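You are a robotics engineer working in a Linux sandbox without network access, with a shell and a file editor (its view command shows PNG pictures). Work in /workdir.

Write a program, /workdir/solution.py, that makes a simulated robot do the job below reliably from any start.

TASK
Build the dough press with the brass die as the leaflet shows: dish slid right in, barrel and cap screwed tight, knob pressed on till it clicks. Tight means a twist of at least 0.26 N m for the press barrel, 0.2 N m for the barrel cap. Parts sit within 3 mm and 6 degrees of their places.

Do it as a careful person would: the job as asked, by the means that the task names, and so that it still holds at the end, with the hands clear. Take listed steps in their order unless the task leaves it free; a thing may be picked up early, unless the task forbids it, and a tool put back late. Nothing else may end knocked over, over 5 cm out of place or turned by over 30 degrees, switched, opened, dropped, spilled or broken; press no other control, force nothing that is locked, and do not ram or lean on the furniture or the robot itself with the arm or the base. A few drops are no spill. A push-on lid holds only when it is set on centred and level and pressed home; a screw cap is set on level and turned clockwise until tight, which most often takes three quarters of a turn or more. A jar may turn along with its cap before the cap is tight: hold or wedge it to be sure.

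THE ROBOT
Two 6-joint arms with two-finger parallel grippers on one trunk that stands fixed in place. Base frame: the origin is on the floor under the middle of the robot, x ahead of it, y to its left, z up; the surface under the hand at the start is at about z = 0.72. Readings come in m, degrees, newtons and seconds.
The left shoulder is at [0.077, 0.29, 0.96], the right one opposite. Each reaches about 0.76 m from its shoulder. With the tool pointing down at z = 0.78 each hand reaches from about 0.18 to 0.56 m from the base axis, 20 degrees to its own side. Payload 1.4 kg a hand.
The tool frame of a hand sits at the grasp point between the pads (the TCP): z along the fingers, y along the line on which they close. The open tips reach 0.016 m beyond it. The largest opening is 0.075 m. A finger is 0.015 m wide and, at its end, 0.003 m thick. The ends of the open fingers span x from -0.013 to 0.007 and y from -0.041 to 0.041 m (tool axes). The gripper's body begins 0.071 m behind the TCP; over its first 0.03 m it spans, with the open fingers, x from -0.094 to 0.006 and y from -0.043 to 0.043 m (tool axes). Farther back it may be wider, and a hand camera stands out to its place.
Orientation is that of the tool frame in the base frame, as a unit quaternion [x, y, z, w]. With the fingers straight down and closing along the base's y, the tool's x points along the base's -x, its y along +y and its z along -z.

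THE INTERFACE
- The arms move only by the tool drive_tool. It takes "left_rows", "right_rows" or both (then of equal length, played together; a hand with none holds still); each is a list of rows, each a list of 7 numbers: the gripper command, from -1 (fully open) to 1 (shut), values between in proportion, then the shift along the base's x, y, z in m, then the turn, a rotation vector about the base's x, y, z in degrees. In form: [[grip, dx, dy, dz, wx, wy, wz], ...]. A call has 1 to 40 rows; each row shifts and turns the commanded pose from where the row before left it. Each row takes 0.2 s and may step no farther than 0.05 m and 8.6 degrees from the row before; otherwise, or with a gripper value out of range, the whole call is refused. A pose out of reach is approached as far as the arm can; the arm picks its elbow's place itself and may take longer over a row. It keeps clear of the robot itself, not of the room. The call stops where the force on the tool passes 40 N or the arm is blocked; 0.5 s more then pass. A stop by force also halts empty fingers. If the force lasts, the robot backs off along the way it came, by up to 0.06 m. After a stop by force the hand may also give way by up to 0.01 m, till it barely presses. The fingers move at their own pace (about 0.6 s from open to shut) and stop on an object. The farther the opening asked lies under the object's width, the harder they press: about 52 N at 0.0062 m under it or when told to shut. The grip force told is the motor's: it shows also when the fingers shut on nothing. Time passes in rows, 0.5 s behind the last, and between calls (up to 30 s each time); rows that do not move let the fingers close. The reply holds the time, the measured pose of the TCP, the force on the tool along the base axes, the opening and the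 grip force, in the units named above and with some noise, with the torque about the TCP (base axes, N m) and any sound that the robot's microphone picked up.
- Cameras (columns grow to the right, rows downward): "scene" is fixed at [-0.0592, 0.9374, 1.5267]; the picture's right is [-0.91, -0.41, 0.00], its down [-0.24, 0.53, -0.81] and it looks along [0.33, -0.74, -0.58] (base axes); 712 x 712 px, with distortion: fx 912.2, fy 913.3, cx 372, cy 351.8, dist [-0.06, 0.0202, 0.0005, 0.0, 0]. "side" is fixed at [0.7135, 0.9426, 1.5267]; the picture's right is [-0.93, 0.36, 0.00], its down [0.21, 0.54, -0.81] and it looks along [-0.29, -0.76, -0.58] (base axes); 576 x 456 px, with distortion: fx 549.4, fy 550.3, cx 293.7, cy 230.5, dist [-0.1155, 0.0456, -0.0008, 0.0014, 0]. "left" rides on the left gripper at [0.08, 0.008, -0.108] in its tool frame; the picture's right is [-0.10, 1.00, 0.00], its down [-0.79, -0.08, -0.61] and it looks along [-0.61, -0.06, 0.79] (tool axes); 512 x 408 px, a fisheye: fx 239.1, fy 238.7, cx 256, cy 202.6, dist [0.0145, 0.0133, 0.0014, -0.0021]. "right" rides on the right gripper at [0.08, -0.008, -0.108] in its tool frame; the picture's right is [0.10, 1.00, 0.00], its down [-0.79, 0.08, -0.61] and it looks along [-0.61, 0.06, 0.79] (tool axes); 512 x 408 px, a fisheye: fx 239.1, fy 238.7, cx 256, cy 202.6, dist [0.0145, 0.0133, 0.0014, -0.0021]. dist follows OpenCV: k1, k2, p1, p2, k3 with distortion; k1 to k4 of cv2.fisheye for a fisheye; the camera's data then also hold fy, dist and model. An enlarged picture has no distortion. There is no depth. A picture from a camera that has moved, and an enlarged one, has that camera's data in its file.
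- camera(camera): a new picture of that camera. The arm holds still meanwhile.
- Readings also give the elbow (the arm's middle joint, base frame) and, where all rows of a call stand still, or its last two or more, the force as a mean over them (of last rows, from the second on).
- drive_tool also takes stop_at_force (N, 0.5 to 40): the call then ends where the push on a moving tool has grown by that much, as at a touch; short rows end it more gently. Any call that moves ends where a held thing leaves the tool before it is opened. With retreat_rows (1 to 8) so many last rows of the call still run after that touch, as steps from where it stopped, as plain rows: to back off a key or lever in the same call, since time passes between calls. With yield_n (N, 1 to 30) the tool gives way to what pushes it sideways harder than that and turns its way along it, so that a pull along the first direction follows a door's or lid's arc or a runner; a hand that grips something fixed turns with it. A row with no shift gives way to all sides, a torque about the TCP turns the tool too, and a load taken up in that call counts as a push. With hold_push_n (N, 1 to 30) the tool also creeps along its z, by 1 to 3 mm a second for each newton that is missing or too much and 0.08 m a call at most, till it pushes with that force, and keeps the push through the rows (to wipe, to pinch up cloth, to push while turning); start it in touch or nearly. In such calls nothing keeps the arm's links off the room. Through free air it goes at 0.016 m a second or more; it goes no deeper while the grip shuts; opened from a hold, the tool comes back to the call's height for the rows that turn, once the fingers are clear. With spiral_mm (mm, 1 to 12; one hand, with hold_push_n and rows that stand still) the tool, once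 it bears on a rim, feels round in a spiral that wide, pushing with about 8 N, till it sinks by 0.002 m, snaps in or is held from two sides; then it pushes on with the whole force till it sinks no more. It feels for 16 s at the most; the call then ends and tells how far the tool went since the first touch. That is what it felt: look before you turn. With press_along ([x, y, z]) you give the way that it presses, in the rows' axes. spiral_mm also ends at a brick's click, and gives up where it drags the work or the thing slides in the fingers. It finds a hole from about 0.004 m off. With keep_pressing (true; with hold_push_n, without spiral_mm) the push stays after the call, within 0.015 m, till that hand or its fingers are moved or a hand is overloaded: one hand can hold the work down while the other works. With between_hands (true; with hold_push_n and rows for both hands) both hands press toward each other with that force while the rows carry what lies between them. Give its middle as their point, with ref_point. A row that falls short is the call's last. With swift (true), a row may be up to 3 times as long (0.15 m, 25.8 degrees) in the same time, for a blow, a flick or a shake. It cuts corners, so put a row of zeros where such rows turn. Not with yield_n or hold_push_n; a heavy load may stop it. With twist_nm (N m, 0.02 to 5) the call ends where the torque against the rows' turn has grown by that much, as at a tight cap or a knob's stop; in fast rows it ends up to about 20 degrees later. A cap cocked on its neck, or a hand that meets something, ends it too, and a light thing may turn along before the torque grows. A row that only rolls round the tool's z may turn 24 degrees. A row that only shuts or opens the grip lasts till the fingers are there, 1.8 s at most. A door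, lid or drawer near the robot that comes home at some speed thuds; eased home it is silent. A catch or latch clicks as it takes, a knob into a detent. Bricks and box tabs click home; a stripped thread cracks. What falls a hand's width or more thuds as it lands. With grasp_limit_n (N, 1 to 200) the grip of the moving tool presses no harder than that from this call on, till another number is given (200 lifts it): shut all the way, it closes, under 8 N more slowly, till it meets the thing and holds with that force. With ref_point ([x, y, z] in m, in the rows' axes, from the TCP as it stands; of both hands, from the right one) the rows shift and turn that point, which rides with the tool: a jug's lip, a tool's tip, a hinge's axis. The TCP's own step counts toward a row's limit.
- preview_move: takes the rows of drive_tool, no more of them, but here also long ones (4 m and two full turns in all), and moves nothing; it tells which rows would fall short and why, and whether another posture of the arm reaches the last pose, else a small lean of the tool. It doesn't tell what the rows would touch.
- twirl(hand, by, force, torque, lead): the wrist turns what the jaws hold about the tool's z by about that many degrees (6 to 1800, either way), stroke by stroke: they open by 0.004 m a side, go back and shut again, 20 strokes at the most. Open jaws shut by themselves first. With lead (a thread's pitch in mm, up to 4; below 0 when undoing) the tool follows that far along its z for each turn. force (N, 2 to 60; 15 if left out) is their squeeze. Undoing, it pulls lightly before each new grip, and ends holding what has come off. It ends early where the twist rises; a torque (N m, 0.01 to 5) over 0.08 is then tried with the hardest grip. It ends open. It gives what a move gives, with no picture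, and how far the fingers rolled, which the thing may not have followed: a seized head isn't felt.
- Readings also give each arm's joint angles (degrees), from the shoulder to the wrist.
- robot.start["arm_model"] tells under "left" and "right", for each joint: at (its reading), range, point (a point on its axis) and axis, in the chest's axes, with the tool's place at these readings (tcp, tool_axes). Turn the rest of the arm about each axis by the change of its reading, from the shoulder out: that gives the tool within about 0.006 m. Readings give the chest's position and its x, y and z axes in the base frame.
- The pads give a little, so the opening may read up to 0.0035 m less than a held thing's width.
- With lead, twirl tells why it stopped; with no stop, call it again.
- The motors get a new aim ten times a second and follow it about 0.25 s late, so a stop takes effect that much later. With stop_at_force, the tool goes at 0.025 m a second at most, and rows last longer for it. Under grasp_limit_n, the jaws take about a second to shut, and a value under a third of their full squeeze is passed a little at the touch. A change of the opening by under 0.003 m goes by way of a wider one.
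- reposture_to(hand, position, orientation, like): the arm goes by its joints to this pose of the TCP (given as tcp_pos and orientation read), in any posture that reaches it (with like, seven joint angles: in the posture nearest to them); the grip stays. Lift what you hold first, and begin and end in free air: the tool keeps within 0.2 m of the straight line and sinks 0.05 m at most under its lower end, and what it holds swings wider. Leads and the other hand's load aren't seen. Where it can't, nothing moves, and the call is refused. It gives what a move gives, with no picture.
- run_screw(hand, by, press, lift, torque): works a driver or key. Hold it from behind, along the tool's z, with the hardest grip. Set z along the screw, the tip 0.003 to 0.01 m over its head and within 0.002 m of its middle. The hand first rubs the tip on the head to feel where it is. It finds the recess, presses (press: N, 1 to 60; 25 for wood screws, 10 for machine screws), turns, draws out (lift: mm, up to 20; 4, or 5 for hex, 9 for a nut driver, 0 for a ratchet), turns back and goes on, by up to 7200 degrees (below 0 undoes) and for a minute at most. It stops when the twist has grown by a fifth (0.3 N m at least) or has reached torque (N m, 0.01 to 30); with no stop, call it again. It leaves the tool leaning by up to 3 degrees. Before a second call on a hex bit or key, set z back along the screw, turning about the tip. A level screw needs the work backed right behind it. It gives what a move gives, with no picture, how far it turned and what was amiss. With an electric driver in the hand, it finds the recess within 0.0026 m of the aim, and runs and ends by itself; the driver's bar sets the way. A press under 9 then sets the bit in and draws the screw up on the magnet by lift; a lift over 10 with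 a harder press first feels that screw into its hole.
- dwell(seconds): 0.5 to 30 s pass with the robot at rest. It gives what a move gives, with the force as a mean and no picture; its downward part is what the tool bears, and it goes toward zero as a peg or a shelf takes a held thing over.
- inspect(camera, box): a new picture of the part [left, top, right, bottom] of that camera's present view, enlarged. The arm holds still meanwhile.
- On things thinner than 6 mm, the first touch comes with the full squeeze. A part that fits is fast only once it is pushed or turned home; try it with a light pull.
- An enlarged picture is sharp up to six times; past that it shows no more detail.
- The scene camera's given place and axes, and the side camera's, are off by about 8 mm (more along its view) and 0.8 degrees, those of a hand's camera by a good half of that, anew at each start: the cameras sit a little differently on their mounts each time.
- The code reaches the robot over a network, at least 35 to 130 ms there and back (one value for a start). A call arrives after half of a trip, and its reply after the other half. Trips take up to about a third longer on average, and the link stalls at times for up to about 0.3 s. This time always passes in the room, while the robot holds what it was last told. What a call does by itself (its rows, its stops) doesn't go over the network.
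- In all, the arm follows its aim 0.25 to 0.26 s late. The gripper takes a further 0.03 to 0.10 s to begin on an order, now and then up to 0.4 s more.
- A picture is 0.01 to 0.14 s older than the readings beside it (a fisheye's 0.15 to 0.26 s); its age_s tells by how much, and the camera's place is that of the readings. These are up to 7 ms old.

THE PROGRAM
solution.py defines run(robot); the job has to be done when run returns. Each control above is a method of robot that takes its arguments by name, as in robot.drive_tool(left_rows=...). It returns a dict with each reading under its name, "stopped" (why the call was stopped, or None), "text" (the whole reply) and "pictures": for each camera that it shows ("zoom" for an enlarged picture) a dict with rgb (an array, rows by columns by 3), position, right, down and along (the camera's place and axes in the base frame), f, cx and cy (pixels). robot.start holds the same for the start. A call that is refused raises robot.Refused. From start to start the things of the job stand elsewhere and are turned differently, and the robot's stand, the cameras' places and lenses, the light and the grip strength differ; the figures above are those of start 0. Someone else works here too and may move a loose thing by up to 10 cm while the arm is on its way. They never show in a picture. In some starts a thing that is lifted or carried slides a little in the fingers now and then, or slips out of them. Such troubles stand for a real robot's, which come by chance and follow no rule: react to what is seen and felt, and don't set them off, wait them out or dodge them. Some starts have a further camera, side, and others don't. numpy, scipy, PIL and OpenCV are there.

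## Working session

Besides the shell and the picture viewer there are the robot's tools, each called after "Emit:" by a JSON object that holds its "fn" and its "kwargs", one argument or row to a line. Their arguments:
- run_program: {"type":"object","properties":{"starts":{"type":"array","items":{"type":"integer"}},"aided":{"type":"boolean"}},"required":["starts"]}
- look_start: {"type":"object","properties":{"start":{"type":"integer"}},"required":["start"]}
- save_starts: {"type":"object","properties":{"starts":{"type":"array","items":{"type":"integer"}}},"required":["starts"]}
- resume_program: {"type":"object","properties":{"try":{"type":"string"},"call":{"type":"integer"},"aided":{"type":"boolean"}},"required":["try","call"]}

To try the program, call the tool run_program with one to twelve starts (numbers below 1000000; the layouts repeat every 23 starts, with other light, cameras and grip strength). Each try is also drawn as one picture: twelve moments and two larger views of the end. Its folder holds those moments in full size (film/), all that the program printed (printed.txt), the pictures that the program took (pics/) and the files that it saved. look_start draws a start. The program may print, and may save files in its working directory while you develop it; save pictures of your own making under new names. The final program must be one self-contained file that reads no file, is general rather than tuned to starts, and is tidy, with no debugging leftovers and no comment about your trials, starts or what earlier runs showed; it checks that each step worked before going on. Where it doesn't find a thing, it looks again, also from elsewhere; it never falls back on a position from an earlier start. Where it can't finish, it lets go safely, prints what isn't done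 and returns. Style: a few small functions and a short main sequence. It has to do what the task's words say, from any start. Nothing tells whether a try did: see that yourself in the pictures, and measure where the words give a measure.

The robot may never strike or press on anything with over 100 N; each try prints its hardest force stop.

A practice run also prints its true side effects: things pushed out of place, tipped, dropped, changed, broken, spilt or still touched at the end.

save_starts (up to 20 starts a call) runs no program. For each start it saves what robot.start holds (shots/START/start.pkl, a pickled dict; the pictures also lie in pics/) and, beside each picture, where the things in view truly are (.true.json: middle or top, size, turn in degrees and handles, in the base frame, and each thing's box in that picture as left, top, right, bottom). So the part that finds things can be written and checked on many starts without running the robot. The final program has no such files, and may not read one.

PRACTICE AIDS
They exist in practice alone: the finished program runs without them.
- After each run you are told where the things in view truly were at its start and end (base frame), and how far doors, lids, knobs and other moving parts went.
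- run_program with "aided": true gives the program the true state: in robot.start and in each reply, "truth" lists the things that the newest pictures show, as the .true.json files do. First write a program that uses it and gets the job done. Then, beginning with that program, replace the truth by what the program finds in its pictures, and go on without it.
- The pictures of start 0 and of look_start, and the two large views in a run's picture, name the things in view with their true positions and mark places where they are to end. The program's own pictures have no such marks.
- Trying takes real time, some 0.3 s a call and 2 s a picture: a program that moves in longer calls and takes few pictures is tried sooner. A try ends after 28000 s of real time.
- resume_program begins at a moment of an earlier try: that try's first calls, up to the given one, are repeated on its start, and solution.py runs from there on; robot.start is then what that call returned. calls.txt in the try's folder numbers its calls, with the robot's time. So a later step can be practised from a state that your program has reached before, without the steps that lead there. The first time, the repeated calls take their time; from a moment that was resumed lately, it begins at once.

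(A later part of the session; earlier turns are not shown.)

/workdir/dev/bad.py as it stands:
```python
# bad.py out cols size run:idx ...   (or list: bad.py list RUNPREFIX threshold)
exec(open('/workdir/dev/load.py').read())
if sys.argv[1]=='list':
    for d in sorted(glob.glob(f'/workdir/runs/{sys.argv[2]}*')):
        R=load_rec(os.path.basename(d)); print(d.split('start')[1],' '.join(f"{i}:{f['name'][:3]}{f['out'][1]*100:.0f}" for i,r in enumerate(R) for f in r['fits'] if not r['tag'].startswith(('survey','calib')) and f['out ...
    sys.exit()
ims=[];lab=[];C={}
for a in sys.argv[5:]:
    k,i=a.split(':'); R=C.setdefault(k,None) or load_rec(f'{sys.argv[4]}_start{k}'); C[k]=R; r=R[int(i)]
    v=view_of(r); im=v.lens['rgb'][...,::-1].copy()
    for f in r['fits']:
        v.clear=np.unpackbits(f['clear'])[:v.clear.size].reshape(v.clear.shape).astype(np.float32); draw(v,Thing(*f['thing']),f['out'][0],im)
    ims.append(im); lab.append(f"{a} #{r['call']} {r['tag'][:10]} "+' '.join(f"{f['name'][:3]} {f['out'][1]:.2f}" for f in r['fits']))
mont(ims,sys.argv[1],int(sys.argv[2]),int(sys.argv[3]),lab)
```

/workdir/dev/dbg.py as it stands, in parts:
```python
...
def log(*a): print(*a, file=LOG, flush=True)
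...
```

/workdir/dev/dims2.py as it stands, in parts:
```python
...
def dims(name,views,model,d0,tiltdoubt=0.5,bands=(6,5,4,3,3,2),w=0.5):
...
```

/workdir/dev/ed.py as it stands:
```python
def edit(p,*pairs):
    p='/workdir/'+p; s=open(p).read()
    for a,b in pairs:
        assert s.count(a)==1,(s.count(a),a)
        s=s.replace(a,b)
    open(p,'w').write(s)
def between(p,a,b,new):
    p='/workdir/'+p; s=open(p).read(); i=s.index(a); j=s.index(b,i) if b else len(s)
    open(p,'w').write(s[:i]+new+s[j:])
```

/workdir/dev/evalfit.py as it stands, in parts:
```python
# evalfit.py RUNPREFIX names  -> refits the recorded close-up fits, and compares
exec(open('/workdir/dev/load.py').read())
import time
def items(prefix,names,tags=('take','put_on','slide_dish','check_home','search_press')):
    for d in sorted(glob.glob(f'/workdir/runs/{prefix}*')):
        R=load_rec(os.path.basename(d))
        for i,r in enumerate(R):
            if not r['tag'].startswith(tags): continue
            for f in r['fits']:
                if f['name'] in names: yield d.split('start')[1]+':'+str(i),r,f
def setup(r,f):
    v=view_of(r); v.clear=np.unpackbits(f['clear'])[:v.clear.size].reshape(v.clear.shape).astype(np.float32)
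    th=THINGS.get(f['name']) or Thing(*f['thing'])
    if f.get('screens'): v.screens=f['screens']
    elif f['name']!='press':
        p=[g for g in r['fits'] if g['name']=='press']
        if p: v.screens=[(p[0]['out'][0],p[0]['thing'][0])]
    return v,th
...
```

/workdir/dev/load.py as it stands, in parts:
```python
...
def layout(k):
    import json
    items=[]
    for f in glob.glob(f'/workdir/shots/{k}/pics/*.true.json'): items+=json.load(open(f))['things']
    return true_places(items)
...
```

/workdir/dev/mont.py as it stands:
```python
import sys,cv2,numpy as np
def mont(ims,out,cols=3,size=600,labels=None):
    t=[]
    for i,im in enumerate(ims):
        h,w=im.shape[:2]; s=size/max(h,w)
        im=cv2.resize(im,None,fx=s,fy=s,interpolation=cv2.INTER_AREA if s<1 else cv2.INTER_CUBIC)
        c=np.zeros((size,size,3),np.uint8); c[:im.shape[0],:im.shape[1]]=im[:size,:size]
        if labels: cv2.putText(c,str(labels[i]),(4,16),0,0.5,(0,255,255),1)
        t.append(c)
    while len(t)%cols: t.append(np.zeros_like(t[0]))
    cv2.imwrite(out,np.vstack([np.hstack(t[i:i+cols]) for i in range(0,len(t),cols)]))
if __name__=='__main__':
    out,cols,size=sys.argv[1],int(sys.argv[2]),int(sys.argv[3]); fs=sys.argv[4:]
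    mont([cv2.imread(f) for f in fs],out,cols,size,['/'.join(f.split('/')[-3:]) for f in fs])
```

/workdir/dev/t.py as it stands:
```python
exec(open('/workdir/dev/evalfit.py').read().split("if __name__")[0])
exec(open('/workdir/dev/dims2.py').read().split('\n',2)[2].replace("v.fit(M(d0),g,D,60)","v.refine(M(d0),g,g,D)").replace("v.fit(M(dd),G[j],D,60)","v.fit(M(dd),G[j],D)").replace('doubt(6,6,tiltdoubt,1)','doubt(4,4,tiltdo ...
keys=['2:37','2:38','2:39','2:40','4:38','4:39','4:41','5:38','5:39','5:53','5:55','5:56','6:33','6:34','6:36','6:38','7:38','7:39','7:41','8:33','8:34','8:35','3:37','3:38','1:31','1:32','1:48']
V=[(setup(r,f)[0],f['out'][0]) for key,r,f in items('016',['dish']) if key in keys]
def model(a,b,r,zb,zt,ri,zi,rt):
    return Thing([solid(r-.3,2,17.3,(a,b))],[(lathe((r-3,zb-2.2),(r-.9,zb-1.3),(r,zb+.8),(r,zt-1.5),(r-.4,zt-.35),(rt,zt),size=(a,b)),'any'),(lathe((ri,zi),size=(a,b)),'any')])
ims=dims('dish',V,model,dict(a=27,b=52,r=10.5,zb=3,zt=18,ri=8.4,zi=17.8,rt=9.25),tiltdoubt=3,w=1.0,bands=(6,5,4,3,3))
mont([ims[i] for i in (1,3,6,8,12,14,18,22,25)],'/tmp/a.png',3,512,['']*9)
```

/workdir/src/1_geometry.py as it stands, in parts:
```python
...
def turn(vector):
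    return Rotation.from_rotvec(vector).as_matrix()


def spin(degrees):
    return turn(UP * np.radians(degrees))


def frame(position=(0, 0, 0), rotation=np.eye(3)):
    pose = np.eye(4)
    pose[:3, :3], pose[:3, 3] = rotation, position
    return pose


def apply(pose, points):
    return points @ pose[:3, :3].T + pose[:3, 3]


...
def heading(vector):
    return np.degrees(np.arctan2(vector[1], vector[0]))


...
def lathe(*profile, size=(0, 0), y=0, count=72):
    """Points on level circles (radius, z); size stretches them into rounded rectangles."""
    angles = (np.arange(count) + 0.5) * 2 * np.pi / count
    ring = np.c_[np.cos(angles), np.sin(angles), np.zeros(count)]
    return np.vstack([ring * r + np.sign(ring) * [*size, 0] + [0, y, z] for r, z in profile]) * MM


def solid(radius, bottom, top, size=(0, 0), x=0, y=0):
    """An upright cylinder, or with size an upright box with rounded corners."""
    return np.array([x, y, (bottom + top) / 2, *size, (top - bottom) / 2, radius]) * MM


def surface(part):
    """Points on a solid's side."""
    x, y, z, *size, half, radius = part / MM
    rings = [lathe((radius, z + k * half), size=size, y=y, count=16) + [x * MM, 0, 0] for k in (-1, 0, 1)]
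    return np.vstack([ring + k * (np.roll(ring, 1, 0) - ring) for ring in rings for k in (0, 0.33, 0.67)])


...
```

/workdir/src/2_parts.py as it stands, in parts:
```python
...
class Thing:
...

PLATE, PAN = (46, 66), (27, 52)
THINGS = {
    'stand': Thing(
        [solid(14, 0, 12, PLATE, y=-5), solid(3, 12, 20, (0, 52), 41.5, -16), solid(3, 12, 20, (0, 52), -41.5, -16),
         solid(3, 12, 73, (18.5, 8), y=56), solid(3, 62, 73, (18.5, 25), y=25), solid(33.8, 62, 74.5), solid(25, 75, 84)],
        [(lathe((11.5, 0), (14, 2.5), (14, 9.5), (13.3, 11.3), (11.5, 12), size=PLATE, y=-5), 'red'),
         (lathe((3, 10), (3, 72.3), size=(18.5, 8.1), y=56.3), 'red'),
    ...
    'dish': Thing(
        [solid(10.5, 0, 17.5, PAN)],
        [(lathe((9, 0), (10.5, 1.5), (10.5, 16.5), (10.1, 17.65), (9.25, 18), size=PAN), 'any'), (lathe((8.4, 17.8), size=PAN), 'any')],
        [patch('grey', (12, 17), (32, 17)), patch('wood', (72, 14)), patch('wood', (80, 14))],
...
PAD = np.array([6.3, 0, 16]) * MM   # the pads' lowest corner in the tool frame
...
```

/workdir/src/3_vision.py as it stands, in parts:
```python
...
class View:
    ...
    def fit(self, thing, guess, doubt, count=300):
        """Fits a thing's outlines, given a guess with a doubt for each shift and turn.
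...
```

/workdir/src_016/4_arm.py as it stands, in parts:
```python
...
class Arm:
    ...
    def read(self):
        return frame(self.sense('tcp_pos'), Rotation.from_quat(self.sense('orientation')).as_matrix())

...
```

View /tmp/a.png

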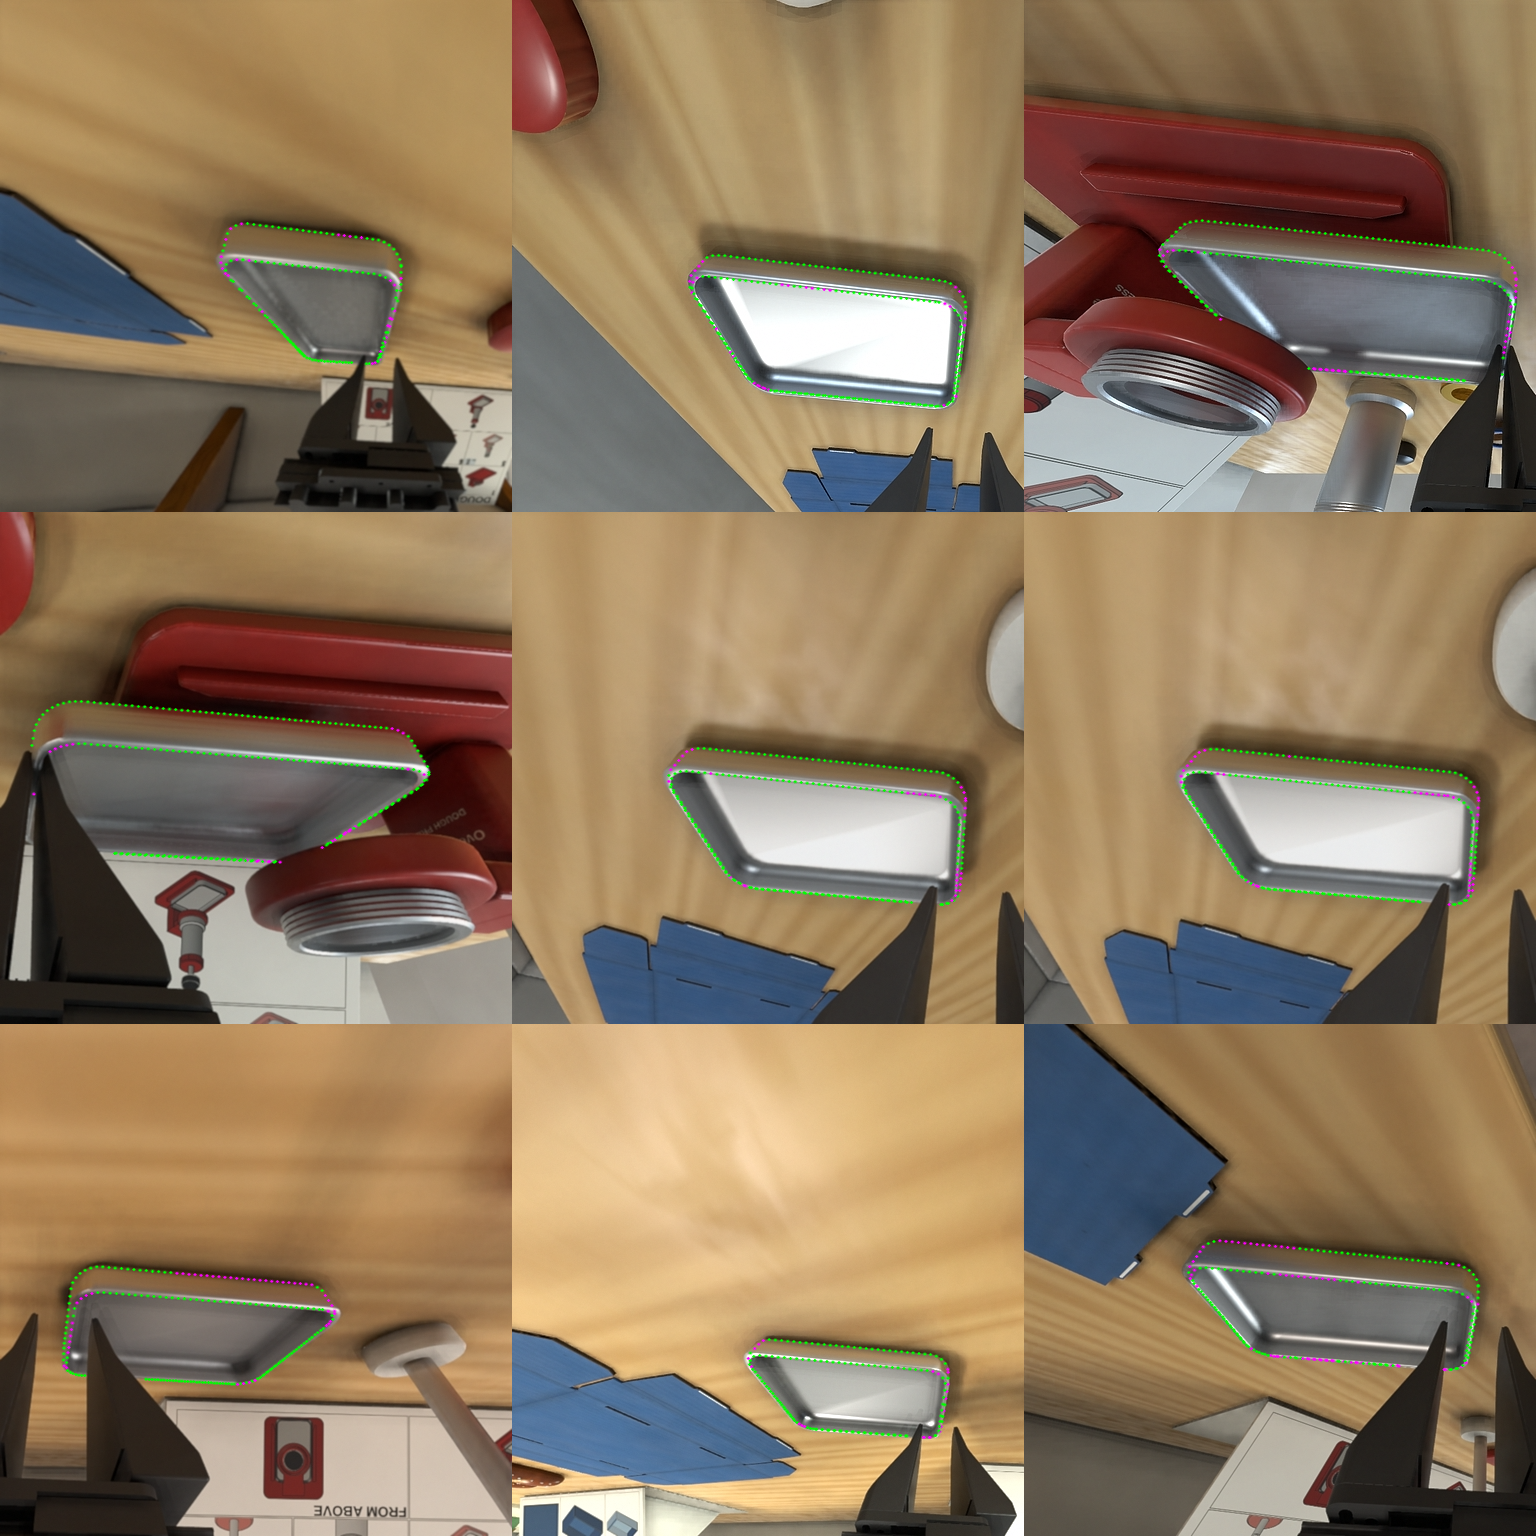

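```bash
cd /workdir && python3 - <<'EOF'
s=open('dev/t.py').read()
i=s.index('def model')
open('dev/t.py','w').write(s[:i]+'''
def model(r,rb,zb,rl,zl,ri,zi,rt,zt):
    S=(37.5-r,62.5-r)
    return Thing([solid(r-2,2,17.3,S)],[(lathe((r-rl,zl),(r-rb,zb),(r,16.5),(r-rt,zt),size=S),'any'),(lathe((r-ri,zi),size=S),'any')])
ims=dims('dish',V,model,dict(r=12.5,rb=1,zb=4,rl=3,zl=1.5,ri=2,zi=17.8,rt=.9,zt=17.7),tiltdoubt=3,w=1.0,bands=(6,5,4,3,3,3))
''')
EOF
python3 dev/t.py | cut -c1-150 | awk 'NR==1{print;next}{printf "%s/%s ",$2,$5}'
```

```text
dish 0.31 {'r': 13.02, 'rb': 0.09, 'zb': 4.39, 'rl': 10.9, 'zl': -7.31, 'ri': 1.37, 'zi': 18.3, 'rt': 1.18, 'zt': 18.17}
0.74/1.1 0.73/-1.0 0.74/0.4 0.84/-0.9 0.73/0.6 0.78/-1.1 0.85/-3.3 0.74/-4.0 0.87/-4.0 0.86/0.9 0.81/1.2 0.83/-0.5 0.87/-0.1 0.83/0.0 0.85/-0.1 0.76/0.6 0.75/-1.9 0.82/-2.7 0.86/0.0 0.84/0.3 0.82/-0.6 0.83/1.6 0.83/-0.3 0.89/-0.5 0.85/1.5 0.81/1.1 0.82/-3.0 
```

```bash
cd /workdir && python3 - <<'EOF'
exec(open('/workdir/dev/ed.py').read())
edit('src/2_parts.py',("[(lathe((9, 0), (10.5, 1.5), (10.5, 16.5), (10.1, 17.65), (9.25, 18), size=PAN), 'any'), (lathe((8.4, 17.8), size=PAN), 'any')]","[(lathe((9.5, 1.5), (12, 2.7), (12.9, 4.4), (13, 16.5), (11.8, 18), size=PAN), 'any'),\n         (lathe((11.5, 18), size=PAN), 'any')]"),("(27, 52)","(24.4, 49.6)"),("solid(10.5, 0, 17.5, PAN)","solid(13, 5, 17.5, PAN), solid(8, 2, 17.5, PAN)"))
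EOF
OMP_NUM_THREADS=1 python3 dev/evalfit.py 016 dish | tr '|' '\n' | awk '{n=split($2,a,">"); if (NR==1|| a[2]<66 || substr($3,2)+0>3) printf "%s |",$0}'
```

```text
dish 81 old 0.62 new 0.78 0.28s 1:31 53>57 d1  | 1:34 48>83 d4  | 1:35 73>87 d5  | 1:36 75>87 d7  | 1:37 68>89 d7  | 1:38 56>64 d2  | 1:42 61>61 d2  | 1:47 76>64 d1  | 1:51 63>85 d12  | 1:53 76>85 d4  | 2:40 59>84 d4  | 3:37 52>75 d6  | 3:38 54>83 d6  | 3:39 58>65 d3  | 4:34 62>86 d4  | 4:35 57>87 d7  | 4:36 56>87 d8  | 4:37 55>88 d10  | 4:40 61>80 d5  | 4:41 59>81 d4  | 5:40 56>77 d6  | 5:41 48>69 d5  | 5:42 43>65 d4  | 5:43 41>81 d16  | 5:44 34>47 d13  | 5:56 52>78 d7  | 6:35 37>86 d6  | 6:36 59>82 d4  | 6:38 58>83 d5  | 6:39 56>84 d7  | 6:40 50>53 d2  | 7:41 60>85 d4  | 8:35 67>73 d4  | 8:36 47>78 d5 |
```

```bash
cd /workdir && cat > dev/t.py <<'EOF'
exec(open('/workdir/dev/evalfit.py').read().split("if __name__")[0])
last=None
for key,r,f in items('016',['dish'],('slide_dish',)):
    k=key.split(':')[0]; D=pickle.load(open(f'runs/016_start{k}/state_prep.pkl','rb'))
    side='right' if '-> [' else 0
    l=[x for x in open(f'runs/016_start{k}/log.txt') if x.startswith('#') and int(x[1:].split()[0])<r['call']][-1].split()[2]
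    a=D['arms'][l=='r']; e=a['errors']; T=r['pose']@inv(a['mount']@frame(e[6:9],turn(e[9:12])))
    v,th=setup(r,f); out=''
    for p,s in (f['out'],v.fit(th,f['guess'],f['doubt'])):
        g=inv(p)@T; tip=apply(g,PAD)*1e3; y=g[:3,1]
        out+=f"  s{s:.2f} tip {tip.round(1)} yaw {(heading(y)+45)%90-45:.1f} pitch {np.degrees(y[2]):.1f} lean {np.degrees(np.arccos(-g[2,2])):.1f} |"
    print(key,out)
EOF
OMP_NUM_THREADS=1 python3 dev/t.py | sed 's/  */ /g'
```

```text
1:33 s0.67 tip [ 36.8 -26.7 11.1] yaw 0.6 pitch 0.8 lean 41.0 | s0.75 tip [ 36.5 -29.1 9.6] yaw 0.7 pitch -0.4 lean 41.4 |
1:34 s0.48 tip [ 36. -26.5 9.5] yaw 0.5 pitch -1.2 lean 40.2 | s0.83 tip [ 35.6 -30.8 8.6] yaw -0.1 pitch -1.7 lean 41.7 |
1:35 s0.73 tip [ 36.6 -25.1 10.2] yaw 1.1 pitch -1.3 lean 39.9 | s0.87 tip [ 35.1 -30.8 9. ] yaw -0.5 pitch -1.7 lean 41.8 |
1:36 s0.75 tip [ 36.6 -24. 10.3] yaw 1.1 pitch -1.7 lean 39.4 | s0.87 tip [ 35.3 -30.6 9.3] yaw -0.4 pitch -1.9 lean 41.9 |
1:37 s0.68 tip [ 36.5 -23. 10.5] yaw 1.3 pitch -1.9 lean 39.0 | s0.89 tip [ 34.6 -30.5 9.1] yaw -0.8 pitch -2.6 lean 41.8 |
1:40 s0.69 tip [ 38. -24.5 9.9] yaw 1.2 pitch 0.8 lean 45.5 | s0.70 tip [ 39.3 -25.4 10.3] yaw 0.5 pitch 0.8 lean 44.7 |
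1:41 s0.45 tip [ 39. -23.7 11.2] yaw 2.0 pitch 3.1 lean 46.4 | s0.69 tip [ 38.6 -26.6 12.1] yaw 1.7 pitch 3.3 lean 47.2 |
1:44 s0.70 tip [ 37.2 -23.8 8.8] yaw 0.4 pitch 1.2 lean 40.4 | s0.72 tip [ 37.3 -25.4 7.7] yaw 0.7 pitch 0.2 lean 40.8 |
1:49 s0.83 tip [-36. -42.1 6.2] yaw 0.3 pitch 1.3 lean 25.4 | s0.81 tip [-37.1 -42.2 7.3] yaw 0.3 pitch 0.6 lean 24.4 |
1:50 s0.61 tip [-36.5 -41.9 6.3] yaw -1.2 pitch -0.1 lean 26.9 | s0.77 tip [-36.2 -43.4 5. ] yaw -0.5 pitch 1.2 lean 27.5 |
1:51 s0.63 tip [-35.8 -43.9 4.7] yaw -0.6 pitch 0.5 lean 28.5 | s0.85 tip [-37.7 -41.4 18.5] yaw -0.9 pitch 1.6 lean 32.5 |
1:52 s0.82 tip [-35.2 -45.1 3.2] yaw 0.0 pitch 1.4 lean 28.8 | s0.82 tip [-36.9 -43.1 4.7] yaw -0.5 pitch 1.0 lean 27.1 |
1:53 s0.76 tip [-34.8 -45.7 2.6] yaw -0.4 pitch 2.4 lean 29.5 | s0.85 tip [-36.6 -43.5 3.8] yaw -1.0 pitch 2.4 lean 27.6 |
1:56 s0.82 tip [-36.2 -40.8 6.7] yaw 0.2 pitch 1.0 lean 24.5 | s0.78 tip [-36.6 -41.7 7. ] yaw 0.7 pitch 0.8 lean 24.7 |
1:57 s0.55 tip [-36. -40.2 7.6] yaw -0.7 pitch -1.2 lean 26.0 | s0.75 tip [-36.2 -42.3 5. ] yaw -0.5 pitch 1.1 lean 26.8 |
1:58 s0.67 tip [-36.3 -41.2 5.8] yaw -0.8 pitch -0.1 lean 26.7 | s0.87 tip [-36.4 -42.4 5. ] yaw -0.7 pitch 0.6 lean 27.2 |
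1:59 s0.74 tip [-35.4 -42.1 4.2] yaw -0.6 pitch 1.8 lean 27.5 | s0.84 tip [-36.5 -38.6 6.5] yaw -0.8 pitch 0.5 lean 28.7 |
1:60 s0.75 tip [-35.2 -43.9 2.9] yaw -0.8 pitch 2.1 lean 28.9 | s0.86 tip [-36.1 -42.6 5. ] yaw -0.5 pitch 1.1 lean 27.4 |
2:39 s0.66 tip [-12.1 -61.5 8.5] yaw -0.4 pitch -0.5 lean 20.2 | s0.76 tip [-13.3 -61.4 7.8] yaw -0.5 pitch -0.6 lean 19.3 |
2:40 s0.59 tip [-10.2 -62. 10.6] yaw 0.6 pitch 0.6 lean 20.3 | s0.84 tip [-15.4 -60.5 5.7] yaw -1.2 pitch -1.6 lean 21.0 |
3:37 s0.52 tip [-19.3 -61.8 9.2] yaw -0.7 pitch 0.0 lean 19.6 | s0.75 tip [-22.9 -64.5 14.7] yaw -2.2 pitch -1.4 lean 18.5 |
3:38 s0.54 tip [-18.8 -61.6 8.7] yaw -0.5 pitch 0.2 lean 19.9 | s0.83 tip [-14.7 -57.7 7.1] yaw -0.8 pitch -0.1 lean 21.8 |
4:33 s0.77 tip [ 15.1 -64.2 8.9] yaw -0.8 pitch -0.6 lean 45.1 | s0.87 tip [ 14. -61.3 9. ] yaw -0.5 pitch -0.4 lean 45.3 |
4:34 s0.62 tip [ 10.3 -62. 12.6] yaw 0.9 pitch -0.6 lean 38.7 | s0.86 tip [ 10.7 -63.5 8.1] yaw -2.5 pitch -0.9 lean 45.0 |
4:35 s0.57 tip [ 7.4 -62.3 12.1] yaw 1.0 pitch -0.3 lean 39.5 | s0.87 tip [ 13.8 -61. 9.1] yaw -0.3 pitch -0.3 lean 45.1 |
4:36 s0.56 tip [ 5.7 -62.5 11.5] yaw 1.0 pitch -0.3 lean 39.8 | s0.87 tip [ 13.1 -61.1 8.9] yaw -0.3 pitch -0.3 lean 45.2 |
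4:37 s0.55 tip [ 3.7 -62.5 10.8] yaw 0.7 pitch -0.4 lean 40.0 | s0.88 tip [ 13.5 -61. 9. ] yaw -0.3 pitch -0.4 lean 45.2 |
4:40 s0.61 tip [ 4.5 -62. 8.7] yaw 1.3 pitch 1.1 lean 20.7 | s0.80 tip [ 2.2 -67.3 9. ] yaw -1.7 pitch -0.5 lean 19.4 |
4:41 s0.59 tip [ 4.5 -61.1 8.2] yaw 1.4 pitch 1.1 lean 20.7 | s0.81 tip [ 4.4 -64.3 9.4] yaw 0.8 pitch 0.7 lean 19.6 |
5:40 s0.56 tip [ 16.5 -61.2 8.9] yaw -0.1 pitch -0.3 lean 22.9 | s0.77 tip [ 22.7 -61.6 13.4] yaw 1.2 pitch 0.8 lean 22.0 |
5:41 s0.48 tip [ 14.8 -61.1 9.5] yaw -2.2 pitch -0.0 lean 26.6 | s0.69 tip [ 24.2 -61.2 15. ] yaw 3.6 pitch 2.5 lean 25.2 |
5:42 s0.43 tip [ 14. -62.4 8.9] yaw -3.2 pitch -0.5 lean 26.6 | s0.65 tip [ 11.8 -60.2 5.9] yaw -2.5 pitch -1.6 lean 29.0 |
5:55 s0.65 tip [ 17.9 -59.2 8.5] yaw 0.7 pitch 0.5 lean 20.7 | s0.80 tip [ 17.6 -61.1 8.9] yaw 0.5 pitch 0.3 lean 21.5 |
5:56 s0.52 tip [ 19.6 -61.2 9.5] yaw 0.5 pitch 0.2 lean 19.9 | s0.78 tip [ 15.4 -56.7 7.2] yaw 1.0 pitch 0.9 lean 21.0 |
5:57 s0.51 tip [ 18.8 -61.7 8.8] yaw -0.0 pitch -0.1 lean 20.0 | s0.78 tip [ 16.2 -61.5 8.1] yaw -0.6 pitch -0.2 lean 21.3 |
6:35 s0.37 tip [ -9.8 -64.1 8.2] yaw 1.2 pitch 2.4 lean 17.0 | s0.86 tip [-17.2 -65.1 9.1] yaw 0.9 pitch 1.2 lean 22.1 |
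6:38 s0.58 tip [-15.2 -61.7 7.4] yaw -0.2 pitch 0.1 lean 21.0 | s0.83 tip [-13.1 -67.1 7.1] yaw 1.6 pitch 2.0 lean 18.8 |
6:39 s0.56 tip [-16.6 -61.7 9.3] yaw -1.2 pitch -0.8 lean 21.9 | s0.84 tip [-15.2 -68.6 9.8] yaw 0.6 pitch 0.9 lean 19.8 |
7:40 s0.70 tip [-11.8 -61.6 8.6] yaw -0.2 pitch -0.4 lean 20.1 | s0.81 tip [-14.8 -60.8 6.4] yaw -1.2 pitch -1.3 lean 20.4 |
7:41 s0.60 tip [-11.3 -61.3 8.8] yaw 0.1 pitch -0.1 lean 20.1 | s0.85 tip [-15.7 -60.3 5.2] yaw -1.5 pitch -2.0 lean 21.2 |
8:35 s0.67 tip [ 19.2 -62.7 9.5] yaw -0.6 pitch -0.4 lean 19.6 | s0.73 tip [ 16.3 -61.4 7.6] yaw -0.6 pitch -0.4 lean 20.2 |
8:36 s0.47 tip [ 16.1 -61.9 8.8] yaw -1.5 pitch -0.2 lean 19.2 | s0.78 tip [ 21.8 -63.8 12.4] yaw 1.6 pitch 0.7 lean 17.7 |
```

```bash
cd /workdir && cat > dev/t.py <<'EOF'
exec(open('/workdir/dev/load.py').read())
import json
S=0.9e3; W=int(.62*S); H=int(1.0*S)
ims=[];lab=[]
for k in range(23):
    L=layout(k); im=np.full((int(.55*S),H,3),235,np.uint8)
    px=lambda p:np.c_[(0.5-p[:,1])*S,(0.8-p[:,0])*S].astype(np.int32)
    for n,T in L.items():
        for part in THINGS[n].solids[:(1 if n!='leaflet' and n!='stand' else 99)]:
            cv2.polylines(im,[cv2.convexHull(px(apply(T,surface(part))))],True,{'stand':(0,0,200),'leaflet':(170,170,170),'barrel':(200,0,0),'plunger':(0,150,0)}.get(n,(0,0,0)),2)
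        u=px(T[None,:3,3])[0]
        if n not in('rest','stand','leaflet'): cv2.putText(im,n[:3],tuple(map(int,u-[22,-8])),0,.9,(0,90,160),2)
    ims.append(im); lab.append(str(k))
    print(k,'stand',L['stand'][:2,3].round(2),'in %.0f'%heading(L['stand'][:3,1]),'leaf %.2f %.0f'%(L['leaflet'][0,3],heading(L['leaflet'][:3,0])) if 'leaflet' in L else '',end=' | ')
rows=[np.hstack([cv2.putText(cv2.copyMakeBorder(i,2,2,2,2,0),l,(10,50),0,1.6,(0,0,0),3) for i,l in zip((ims+[ims[0]*0])[a:a+4],(lab+[''])[a:a+4])]) for a in range(0,24,4)]
cv2.imwrite('/tmp/a.png',cv2.resize(np.vstack(rows),None,fx=.45,fy=.45,interpolation=cv2.INTER_AREA))
EOF
python3 dev/t.py
```

```text
0 stand [0.41 0.06] in 1 leaf 0.56 -9 | 1 stand [0.48 0.03] in 175 leaf 0.66 12 | 2 stand [0.43 0.  ] in -13 leaf 0.53 0 | 3 stand [0.46 0.02] in 94 leaf 0.58 6 | 4 stand [ 0.57 -0.03] in 0  | 5 stand [ 0.49 -0.1 ] in -1 leaf 0.63 4 | 6 stand [0.43 0.01] in 108 leaf 0.61 -3 | 7 stand [ 0.46 -0.03] in 0 leaf 0.63 -14 | 8 stand [0.49 0.08] in 1  | 9 stand [ 0.44 -0.05] in 1  | 10 stand [0.5  0.07] in 5  | 11 stand [0.59 0.02] in -4  | 12 stand [0.35 0.05] in 7 leaf 0.53 12 | 13 stand [0.48 0.12] in -7  | 14 stand [0.53 0.  ] in 8  | 15 stand [0.52 0.04] in 8  | 16 stand [ 0.5 -0. ] in -4  | 17 stand [ 0.37 -0.01] in -167 leaf 0.50 3 | 18 stand [0.35 0.07] in 7 leaf 0.52 -3 | 19 stand [ 0.48 -0.02] in 2  | 20 stand [ 0.42 -0.02] in 18 leaf 0.54 -3 | 21 stand [0.48 0.02] in 0 leaf 0.59 -1 | 22 stand [0.48 0.01] in 12  | 
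```

View /tmp/a.png

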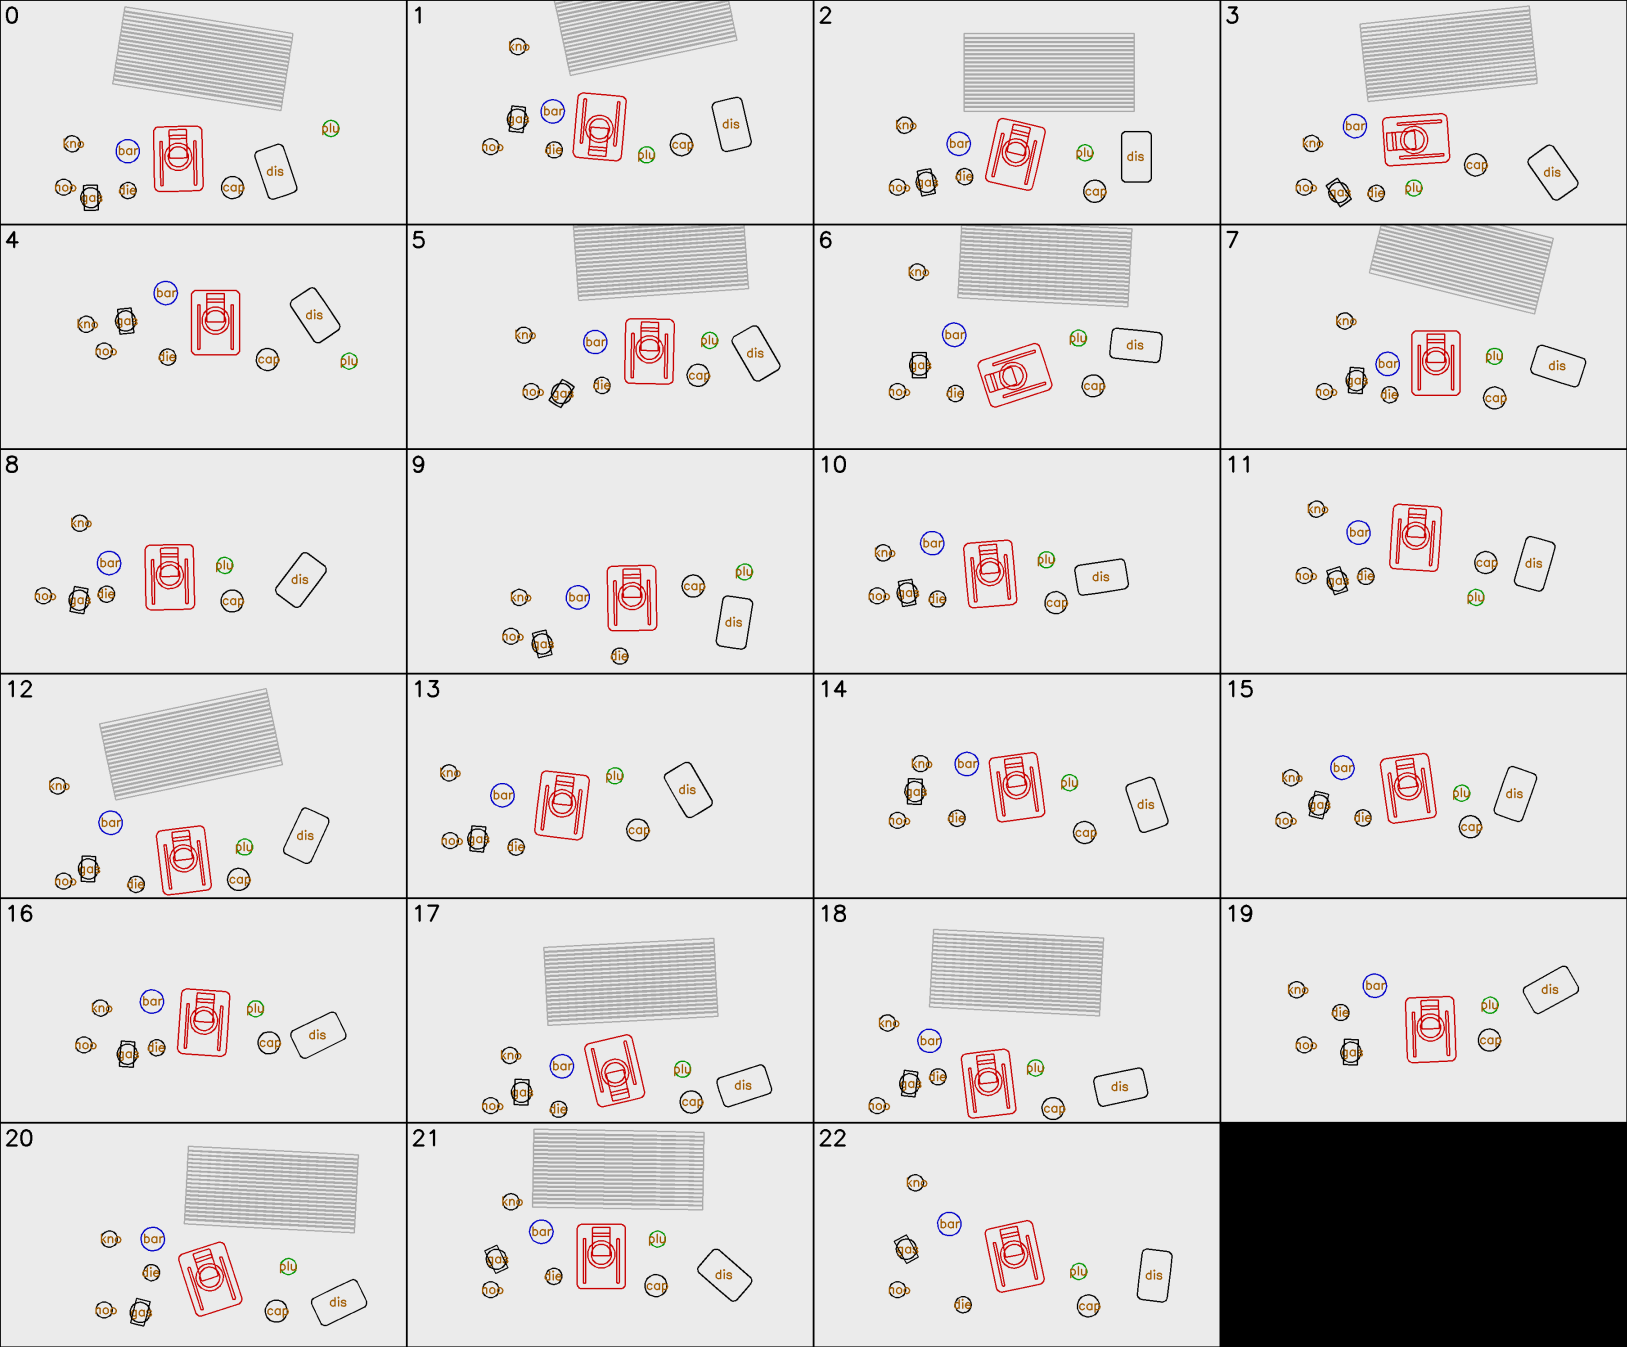

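```bash
cd /workdir && cat > dev/t.py <<'EOF'
exec(open('/workdir/dev/evalfit.py').read().split("if __name__")[0])
for name in ('die','gasket','barrel','plunger','cap'):
  out=name+' tip %g: '%THINGS[name].tip; seen=set()
  for key,r,f in items('016',[name],('put_on',)):
    k=key.split(':')[0]; D=pickle.load(open(f'runs/016_start{k}/state_prep.pkl','rb'))
    if (k,int(key.split(':')[1])-1) in seen: continue
    seen.add((k,int(key.split(':')[1])))
    l=[x for x in open(f'runs/016_start{k}/log.txt') if x.startswith('#') and int(x[1:].split()[0])<r['call']][-1].split()[2]
    a=D['arms'][l=='r']; e=a['errors']; T=r['pose']@inv(a['mount']@frame(e[6:9],turn(e[9:12])))
    v,th=setup(r,f); p,s=v.fit(th,f['guess'],f['doubt'])
    if s<.6: continue
    o=''
    for q in (f['guess'],p):
        g=inv(q)@T; g=frame(rotation=spin(-heading(-g[:3,0])))@g; tip=apply(g,PAD)*1e3
        o+='%.1f,%.1f,%.1f l%.0f r%.0f>'%(*tip,np.degrees(np.arccos(-g[2,2])),np.degrees(g[2,1]))
    out+=f'{key}{l} {o[:-1]} | '
  print(out)
EOF
OMP_NUM_THREADS=1 python3 dev/t.py
```

```text
die tip 3.5: 2:44l -3.9,0.4,2.9 l20 r0>-3.1,0.0,2.9 l20 r-1 | 3:42l -2.8,0.1,3.6 l20 r0>-2.7,0.1,3.6 l20 r0 | 4:45r -4.0,0.1,1.9 l30 r-0>-4.8,-0.1,2.2 l30 r-0 | 4:49r -3.4,0.3,2.6 l35 r0>-3.6,-0.1,1.3 l35 r-0 | 4:52r -4.8,-0.4,2.5 l35 r-0>-4.2,-0.1,2.8 l34 r-0 | 4:55r -4.5,0.2,1.3 l35 r0>-3.6,-0.1,2.3 l35 r-0 | 4:58r -3.6,-0.2,3.1 l35 r0>-3.6,-0.1,1.5 l35 r-0 | 5:61r -3.5,-0.1,3.1 l20 r-0>-4.1,-0.0,2.9 l20 r-0 | 6:43l -2.4,0.2,3.3 l20 r-0>-4.0,-0.1,2.8 l20 r-0 | 7:45l -3.1,0.3,3.2 l25 r0>-3.3,-0.0,2.7 l25 r0 | 8:40l -2.8,0.4,3.5 l20 r0>-3.5,-0.0,3.1 l20 r0 | 
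gasket tip -0.5: 2:50l -4.0,-0.3,-0.3 l20 r-0>-3.1,0.2,-1.1 l20 r-1 | 3:48l -3.3,0.4,-0.0 l20 r-0>-2.2,0.1,-0.6 l21 r0 | 5:67r -4.4,0.5,-4.2 l20 r0>-5.3,-0.0,-4.2 l20 r0 | 5:71r -2.9,0.5,-1.0 l20 r-0>-4.5,-0.0,-3.4 l19 r-0 | 5:75r -3.4,-0.3,-0.6 l20 r0>-3.0,-0.0,-0.7 l20 r-0 | 6:49l -3.9,-0.2,-0.7 l20 r0>-4.0,-0.1,-1.0 l20 r-1 | 7:51l -2.0,1.1,-0.1 l20 r0>-0.7,0.1,0.4 l21 r1 | 8:46l -3.8,-0.3,-0.9 l20 r-0>-2.7,-0.0,-1.6 l20 r-1 | 
barrel tip 45: 2:56l -8.0,0.2,44.4 l20 r0>-9.3,0.2,44.5 l20 r-0 | 5:81r -7.1,0.1,44.9 l25 r-0>-8.3,-0.0,44.7 l25 r-0 | 6:55l -8.1,1.7,43.3 l20 r-0>-7.9,-0.1,45.3 l20 r0 | 7:57l -6.4,-0.4,45.4 l20 r0>-7.2,0.1,45.4 l20 r0 | 8:52l -6.8,-0.1,44.3 l20 r-0>-8.2,0.0,54.5 l20 r-0 | 
plunger tip 98: 2:72l -7.6,-0.4,95.9 l30 r-0>-7.1,0.1,94.9 l30 r-0 | 5:87r -5.6,-0.2,98.4 l35 r-0>-5.6,0.2,97.3 l35 r0 | 5:90r -7.3,-0.4,96.6 l35 r-0>-7.0,0.1,95.8 l35 r-0 | 5:96r -6.6,0.2,98.0 l35 r0>-5.6,0.1,98.0 l35 r-0 | 5:99r -6.8,-0.0,97.1 l35 r0>-5.5,0.1,96.4 l35 r0 | 5:103r -7.0,-0.2,97.1 l35 r0>-6.8,0.1,98.6 l35 r0 | 6:61r -6.8,-0.2,96.9 l30 r0>-7.2,-0.1,95.8 l30 r0 | 7:63r -6.6,-0.3,98.1 l35 r-0>-5.7,-0.0,98.0 l35 r0 | 8:58l -8.6,0.9,93.8 l35 r0>-8.5,0.0,92.5 l34 r-0 | 8:62l -6.5,0.1,97.9 l35 r-0>-5.5,0.0,97.3 l35 r0 | 
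cap tip 3: 6:67r -4.0,0.4,2.9 l25 r0>-3.9,-0.2,2.6 l24 r0 | 7:69r -3.0,0.4,2.7 l25 r0>-2.7,-0.1,2.3 l24 r-0 | 8:68l -3.2,-0.0,2.7 l25 r0>-3.6,-0.0,2.9 l24 r0 | 
```

```bash
cd /workdir && grep -h "heard\|left the\|slid\|slip\|no longer" runs/01[3-6]*/log.txt | sed 's/.*gap/gap/' | cut -c1-220 | sort | uniq -c | sort -rn | head -20; grep -n "plunger is not between" -B14 runs/016_start5/log.txt | head -24| cut -c1-260; grep -n "pic 52 fit barrel" -B8 -A4 runs/016_start8/log.txt | cut -c1-200
```

```text
     11 == slide_dish (0, -0.095, 0.022)
      5 == slide_dish (-0.088, -0.035, 0.022)
      1     slide_dish(bench, arm, *plan) if name == 'dish' else put_on(bench, arm, plan)
1202-== put_on
1203-#667 1003.6 r n14  p [490.5, -106.7, 1041.7] F [-1.4, -0.3, -2.1] T [-0.01, 0.04, 0.02] gap 10.7 49.6  
1204-   pic 90 fit plunger share 0.21 moved [-0.3 -0.3 -0.9 -3.4 -0.  -0. ] at [505.2 -92.6 936.3] err [-0.8  2.1 -0.6]
1205-TROUBLE the plunger does not sit in the fingers as it should
1206-== clear_hands
1207-== set_down
1208-#669 1007.5 r n14  p [511.7, -250.3, 851.5] F [0.1, -0.9, -1.1] T [0.07, 0.03, 0.04] gap 10.7 49.9  
1209-   height 26.9 lateral [-1.7  0.3]
1210-#670 1009.2 r n3  p [516.1, -250.6, 851.1] F [-1.1, 0.0, 0.5] T [-0.03, 0.05, 0.03] gap 7.2 50.9  
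1211-   height 26.9 lateral [4.5 0.4]
1212-#671 1010.6 r n4  p [517.0, -250.4, 850.8] F [-0.9, -0.2, 2.0] T [0.02, 0.03, -0.01] gap 7.2 50.7  
1213-   height 26.8 lateral [6.3 0.6]
1214-#672 1011.9 r n3  p [516.0, -250.7, 851.1] F [-1.0, 0.1, -0.6] T [-0.02, -0.04, 0.04] gap 7.2 51.1  
1215-#673 1013.1 r n2  p [513.6, -250.7, 850.4] F [-0.5, -0.2, -0.5] T [0.01, -0.04, -0.03] gap 34.0 0.1  
1216:TROUBLE the plunger is not between the fingers
323-#162 213.0 l n3  p [516.6, 234.1, 780.1] F [0.2, 0.6, -0.1] T [0.05, 0.02, -0.01] gap 69.3 0.0  
324-#163 214.1 l n3  p [515.2, 234.1, 776.9] F [0.4, -0.1, 0.4] T [0.0, -0.01, -0.04] gap 69.3 0.1  
325-#164 215.3 l n3  p [515.6, 234.6, 777.2] F [-0.2, -0.2, -0.5] T [0.0, -0.02, 0.01] gap 69.3 0.1  
326-#165 216.4 l n3  p [515.6, 234.6, 777.2] F [-0.6, 0.4, 0.4] T [-0.01, -0.02, 0.03] gap 69.3 0.2  
327-#166 218.2 l n3 {'grasp_limit_n': 50} p [515.7, 234.0, 777.0] F [-1.3, 0.2, 0.4] T [-0.06, -0.06, -0.03] gap 46.0 46.8  
328-#167 220.0 l n6  p [509.6, 235.3, 792.4] F [0.0, 0.2, -1.5] T [0.0, 0.0, -0.01] gap 45.8 45.8  
329-== put_on
330-#168 223.2 l n13  p [492.0, 91.8, 909.3] F [-2.0, 1.2, -2.7] T [-0.01, 0.01, 0.02] gap 45.8 45.2  
331:   pic 52 fit barrel share 0.95 moved [  1.5  -0.8 -10.2  -0.   -0.2   0. ] at [513.1  98.1 842.2] err [ 0.5  0.3 -0.1]
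332-   pic 52 fit press share 0.73 moved [ 0.1  0.6 -0.4 -0.1 -0.2 -0.2] at [506.7  96.5 815. ] 
333-#170 225.3 l n6  p [486.4, 90.3, 887.6] F [-0.8, -0.5, -0.9] T [0.0, 0.05, 0.05] gap 45.8 46.2  
334-   pic 53 fit barrel share 0.97 moved [ 0.  -0.  -0.1 -0.  -0.   0. ] at [506.5  96.7 820.1] err [-1.2 -1.8  0.2]
335-   pic 53 fit press share 0.75 moved [-0.6 -1.4 -0.1 -0.  -0.1  0. ] at [506.1  95.1 814.9] 
```

```bash
cd /workdir && grep -n "pic 54 fit barrel" -B10 -A3 runs/016_start3/log.txt | cut -c1-220; python3 dev/bad.py /tmp/a.png 4 400 016 3:53 3:54 8:51 8:52 5:89 5:90 5:91 5:92
```

```text
384-   pic 53 fit barrel share 0.88 moved [-0.2 -1.   0.8  0.   0.6  0. ] at [500.8 158.5 720.1] err [ 2.1  0.  -1.4]
385-#177 233.2 l n4  p [487.1, 175.2, 783.1] F [-1.7, 0.9, 0.2] T [0.01, -0.03, 0.01] gap 69.1 0.0  
386-#178 234.3 l n3  p [487.5, 175.6, 779.6] F [-0.7, -0.7, 1.0] T [0.03, -0.02, -0.01] gap 69.1 0.1  
387-#179 235.5 l n3  p [486.2, 175.8, 779.1] F [-0.1, -0.1, 0.7] T [0.01, -0.05, 0.01] gap 69.1 0.1  
388-#180 236.7 l n3  p [485.0, 176.7, 778.5] F [-0.2, 0.3, -0.4] T [-0.02, -0.03, 0.0] gap 69.1 0.1  
389-#181 237.8 l n3  p [485.0, 176.7, 778.4] F [-0.5, -0.3, 1.1] T [-0.01, -0.02, 0.02] gap 69.1 0.0  
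390-#182 239.6 l n3 {'grasp_limit_n': 50} p [484.6, 175.6, 777.0] F [0.1, -0.2, 0.5] T [-0.06, -0.05, 0.01] gap 46.4 49.9  
391-#183 241.4 l n6  p [477.9, 178.3, 791.3] F [0.4, -0.2, -2.6] T [-0.03, 0.01, 0.05] gap 46.4 50.1  
392-== put_on
393-#184 244.4 l n12  p [452.8, 37.8, 910.4] F [-2.1, 1.8, -1.4] T [0.07, 0.05, 0.03] gap 46.1 48.9  
394:   pic 54 fit barrel share 0.10 moved [ 0.7  4.9 -0.9 -2.4  0.8 -0. ] at [461.1  21.6 850.5] err [24.4 -8.9 56. ]
395-TROUBLE the barrel does not sit in the fingers as it should
396-== clear_hands
397-== set_down
```

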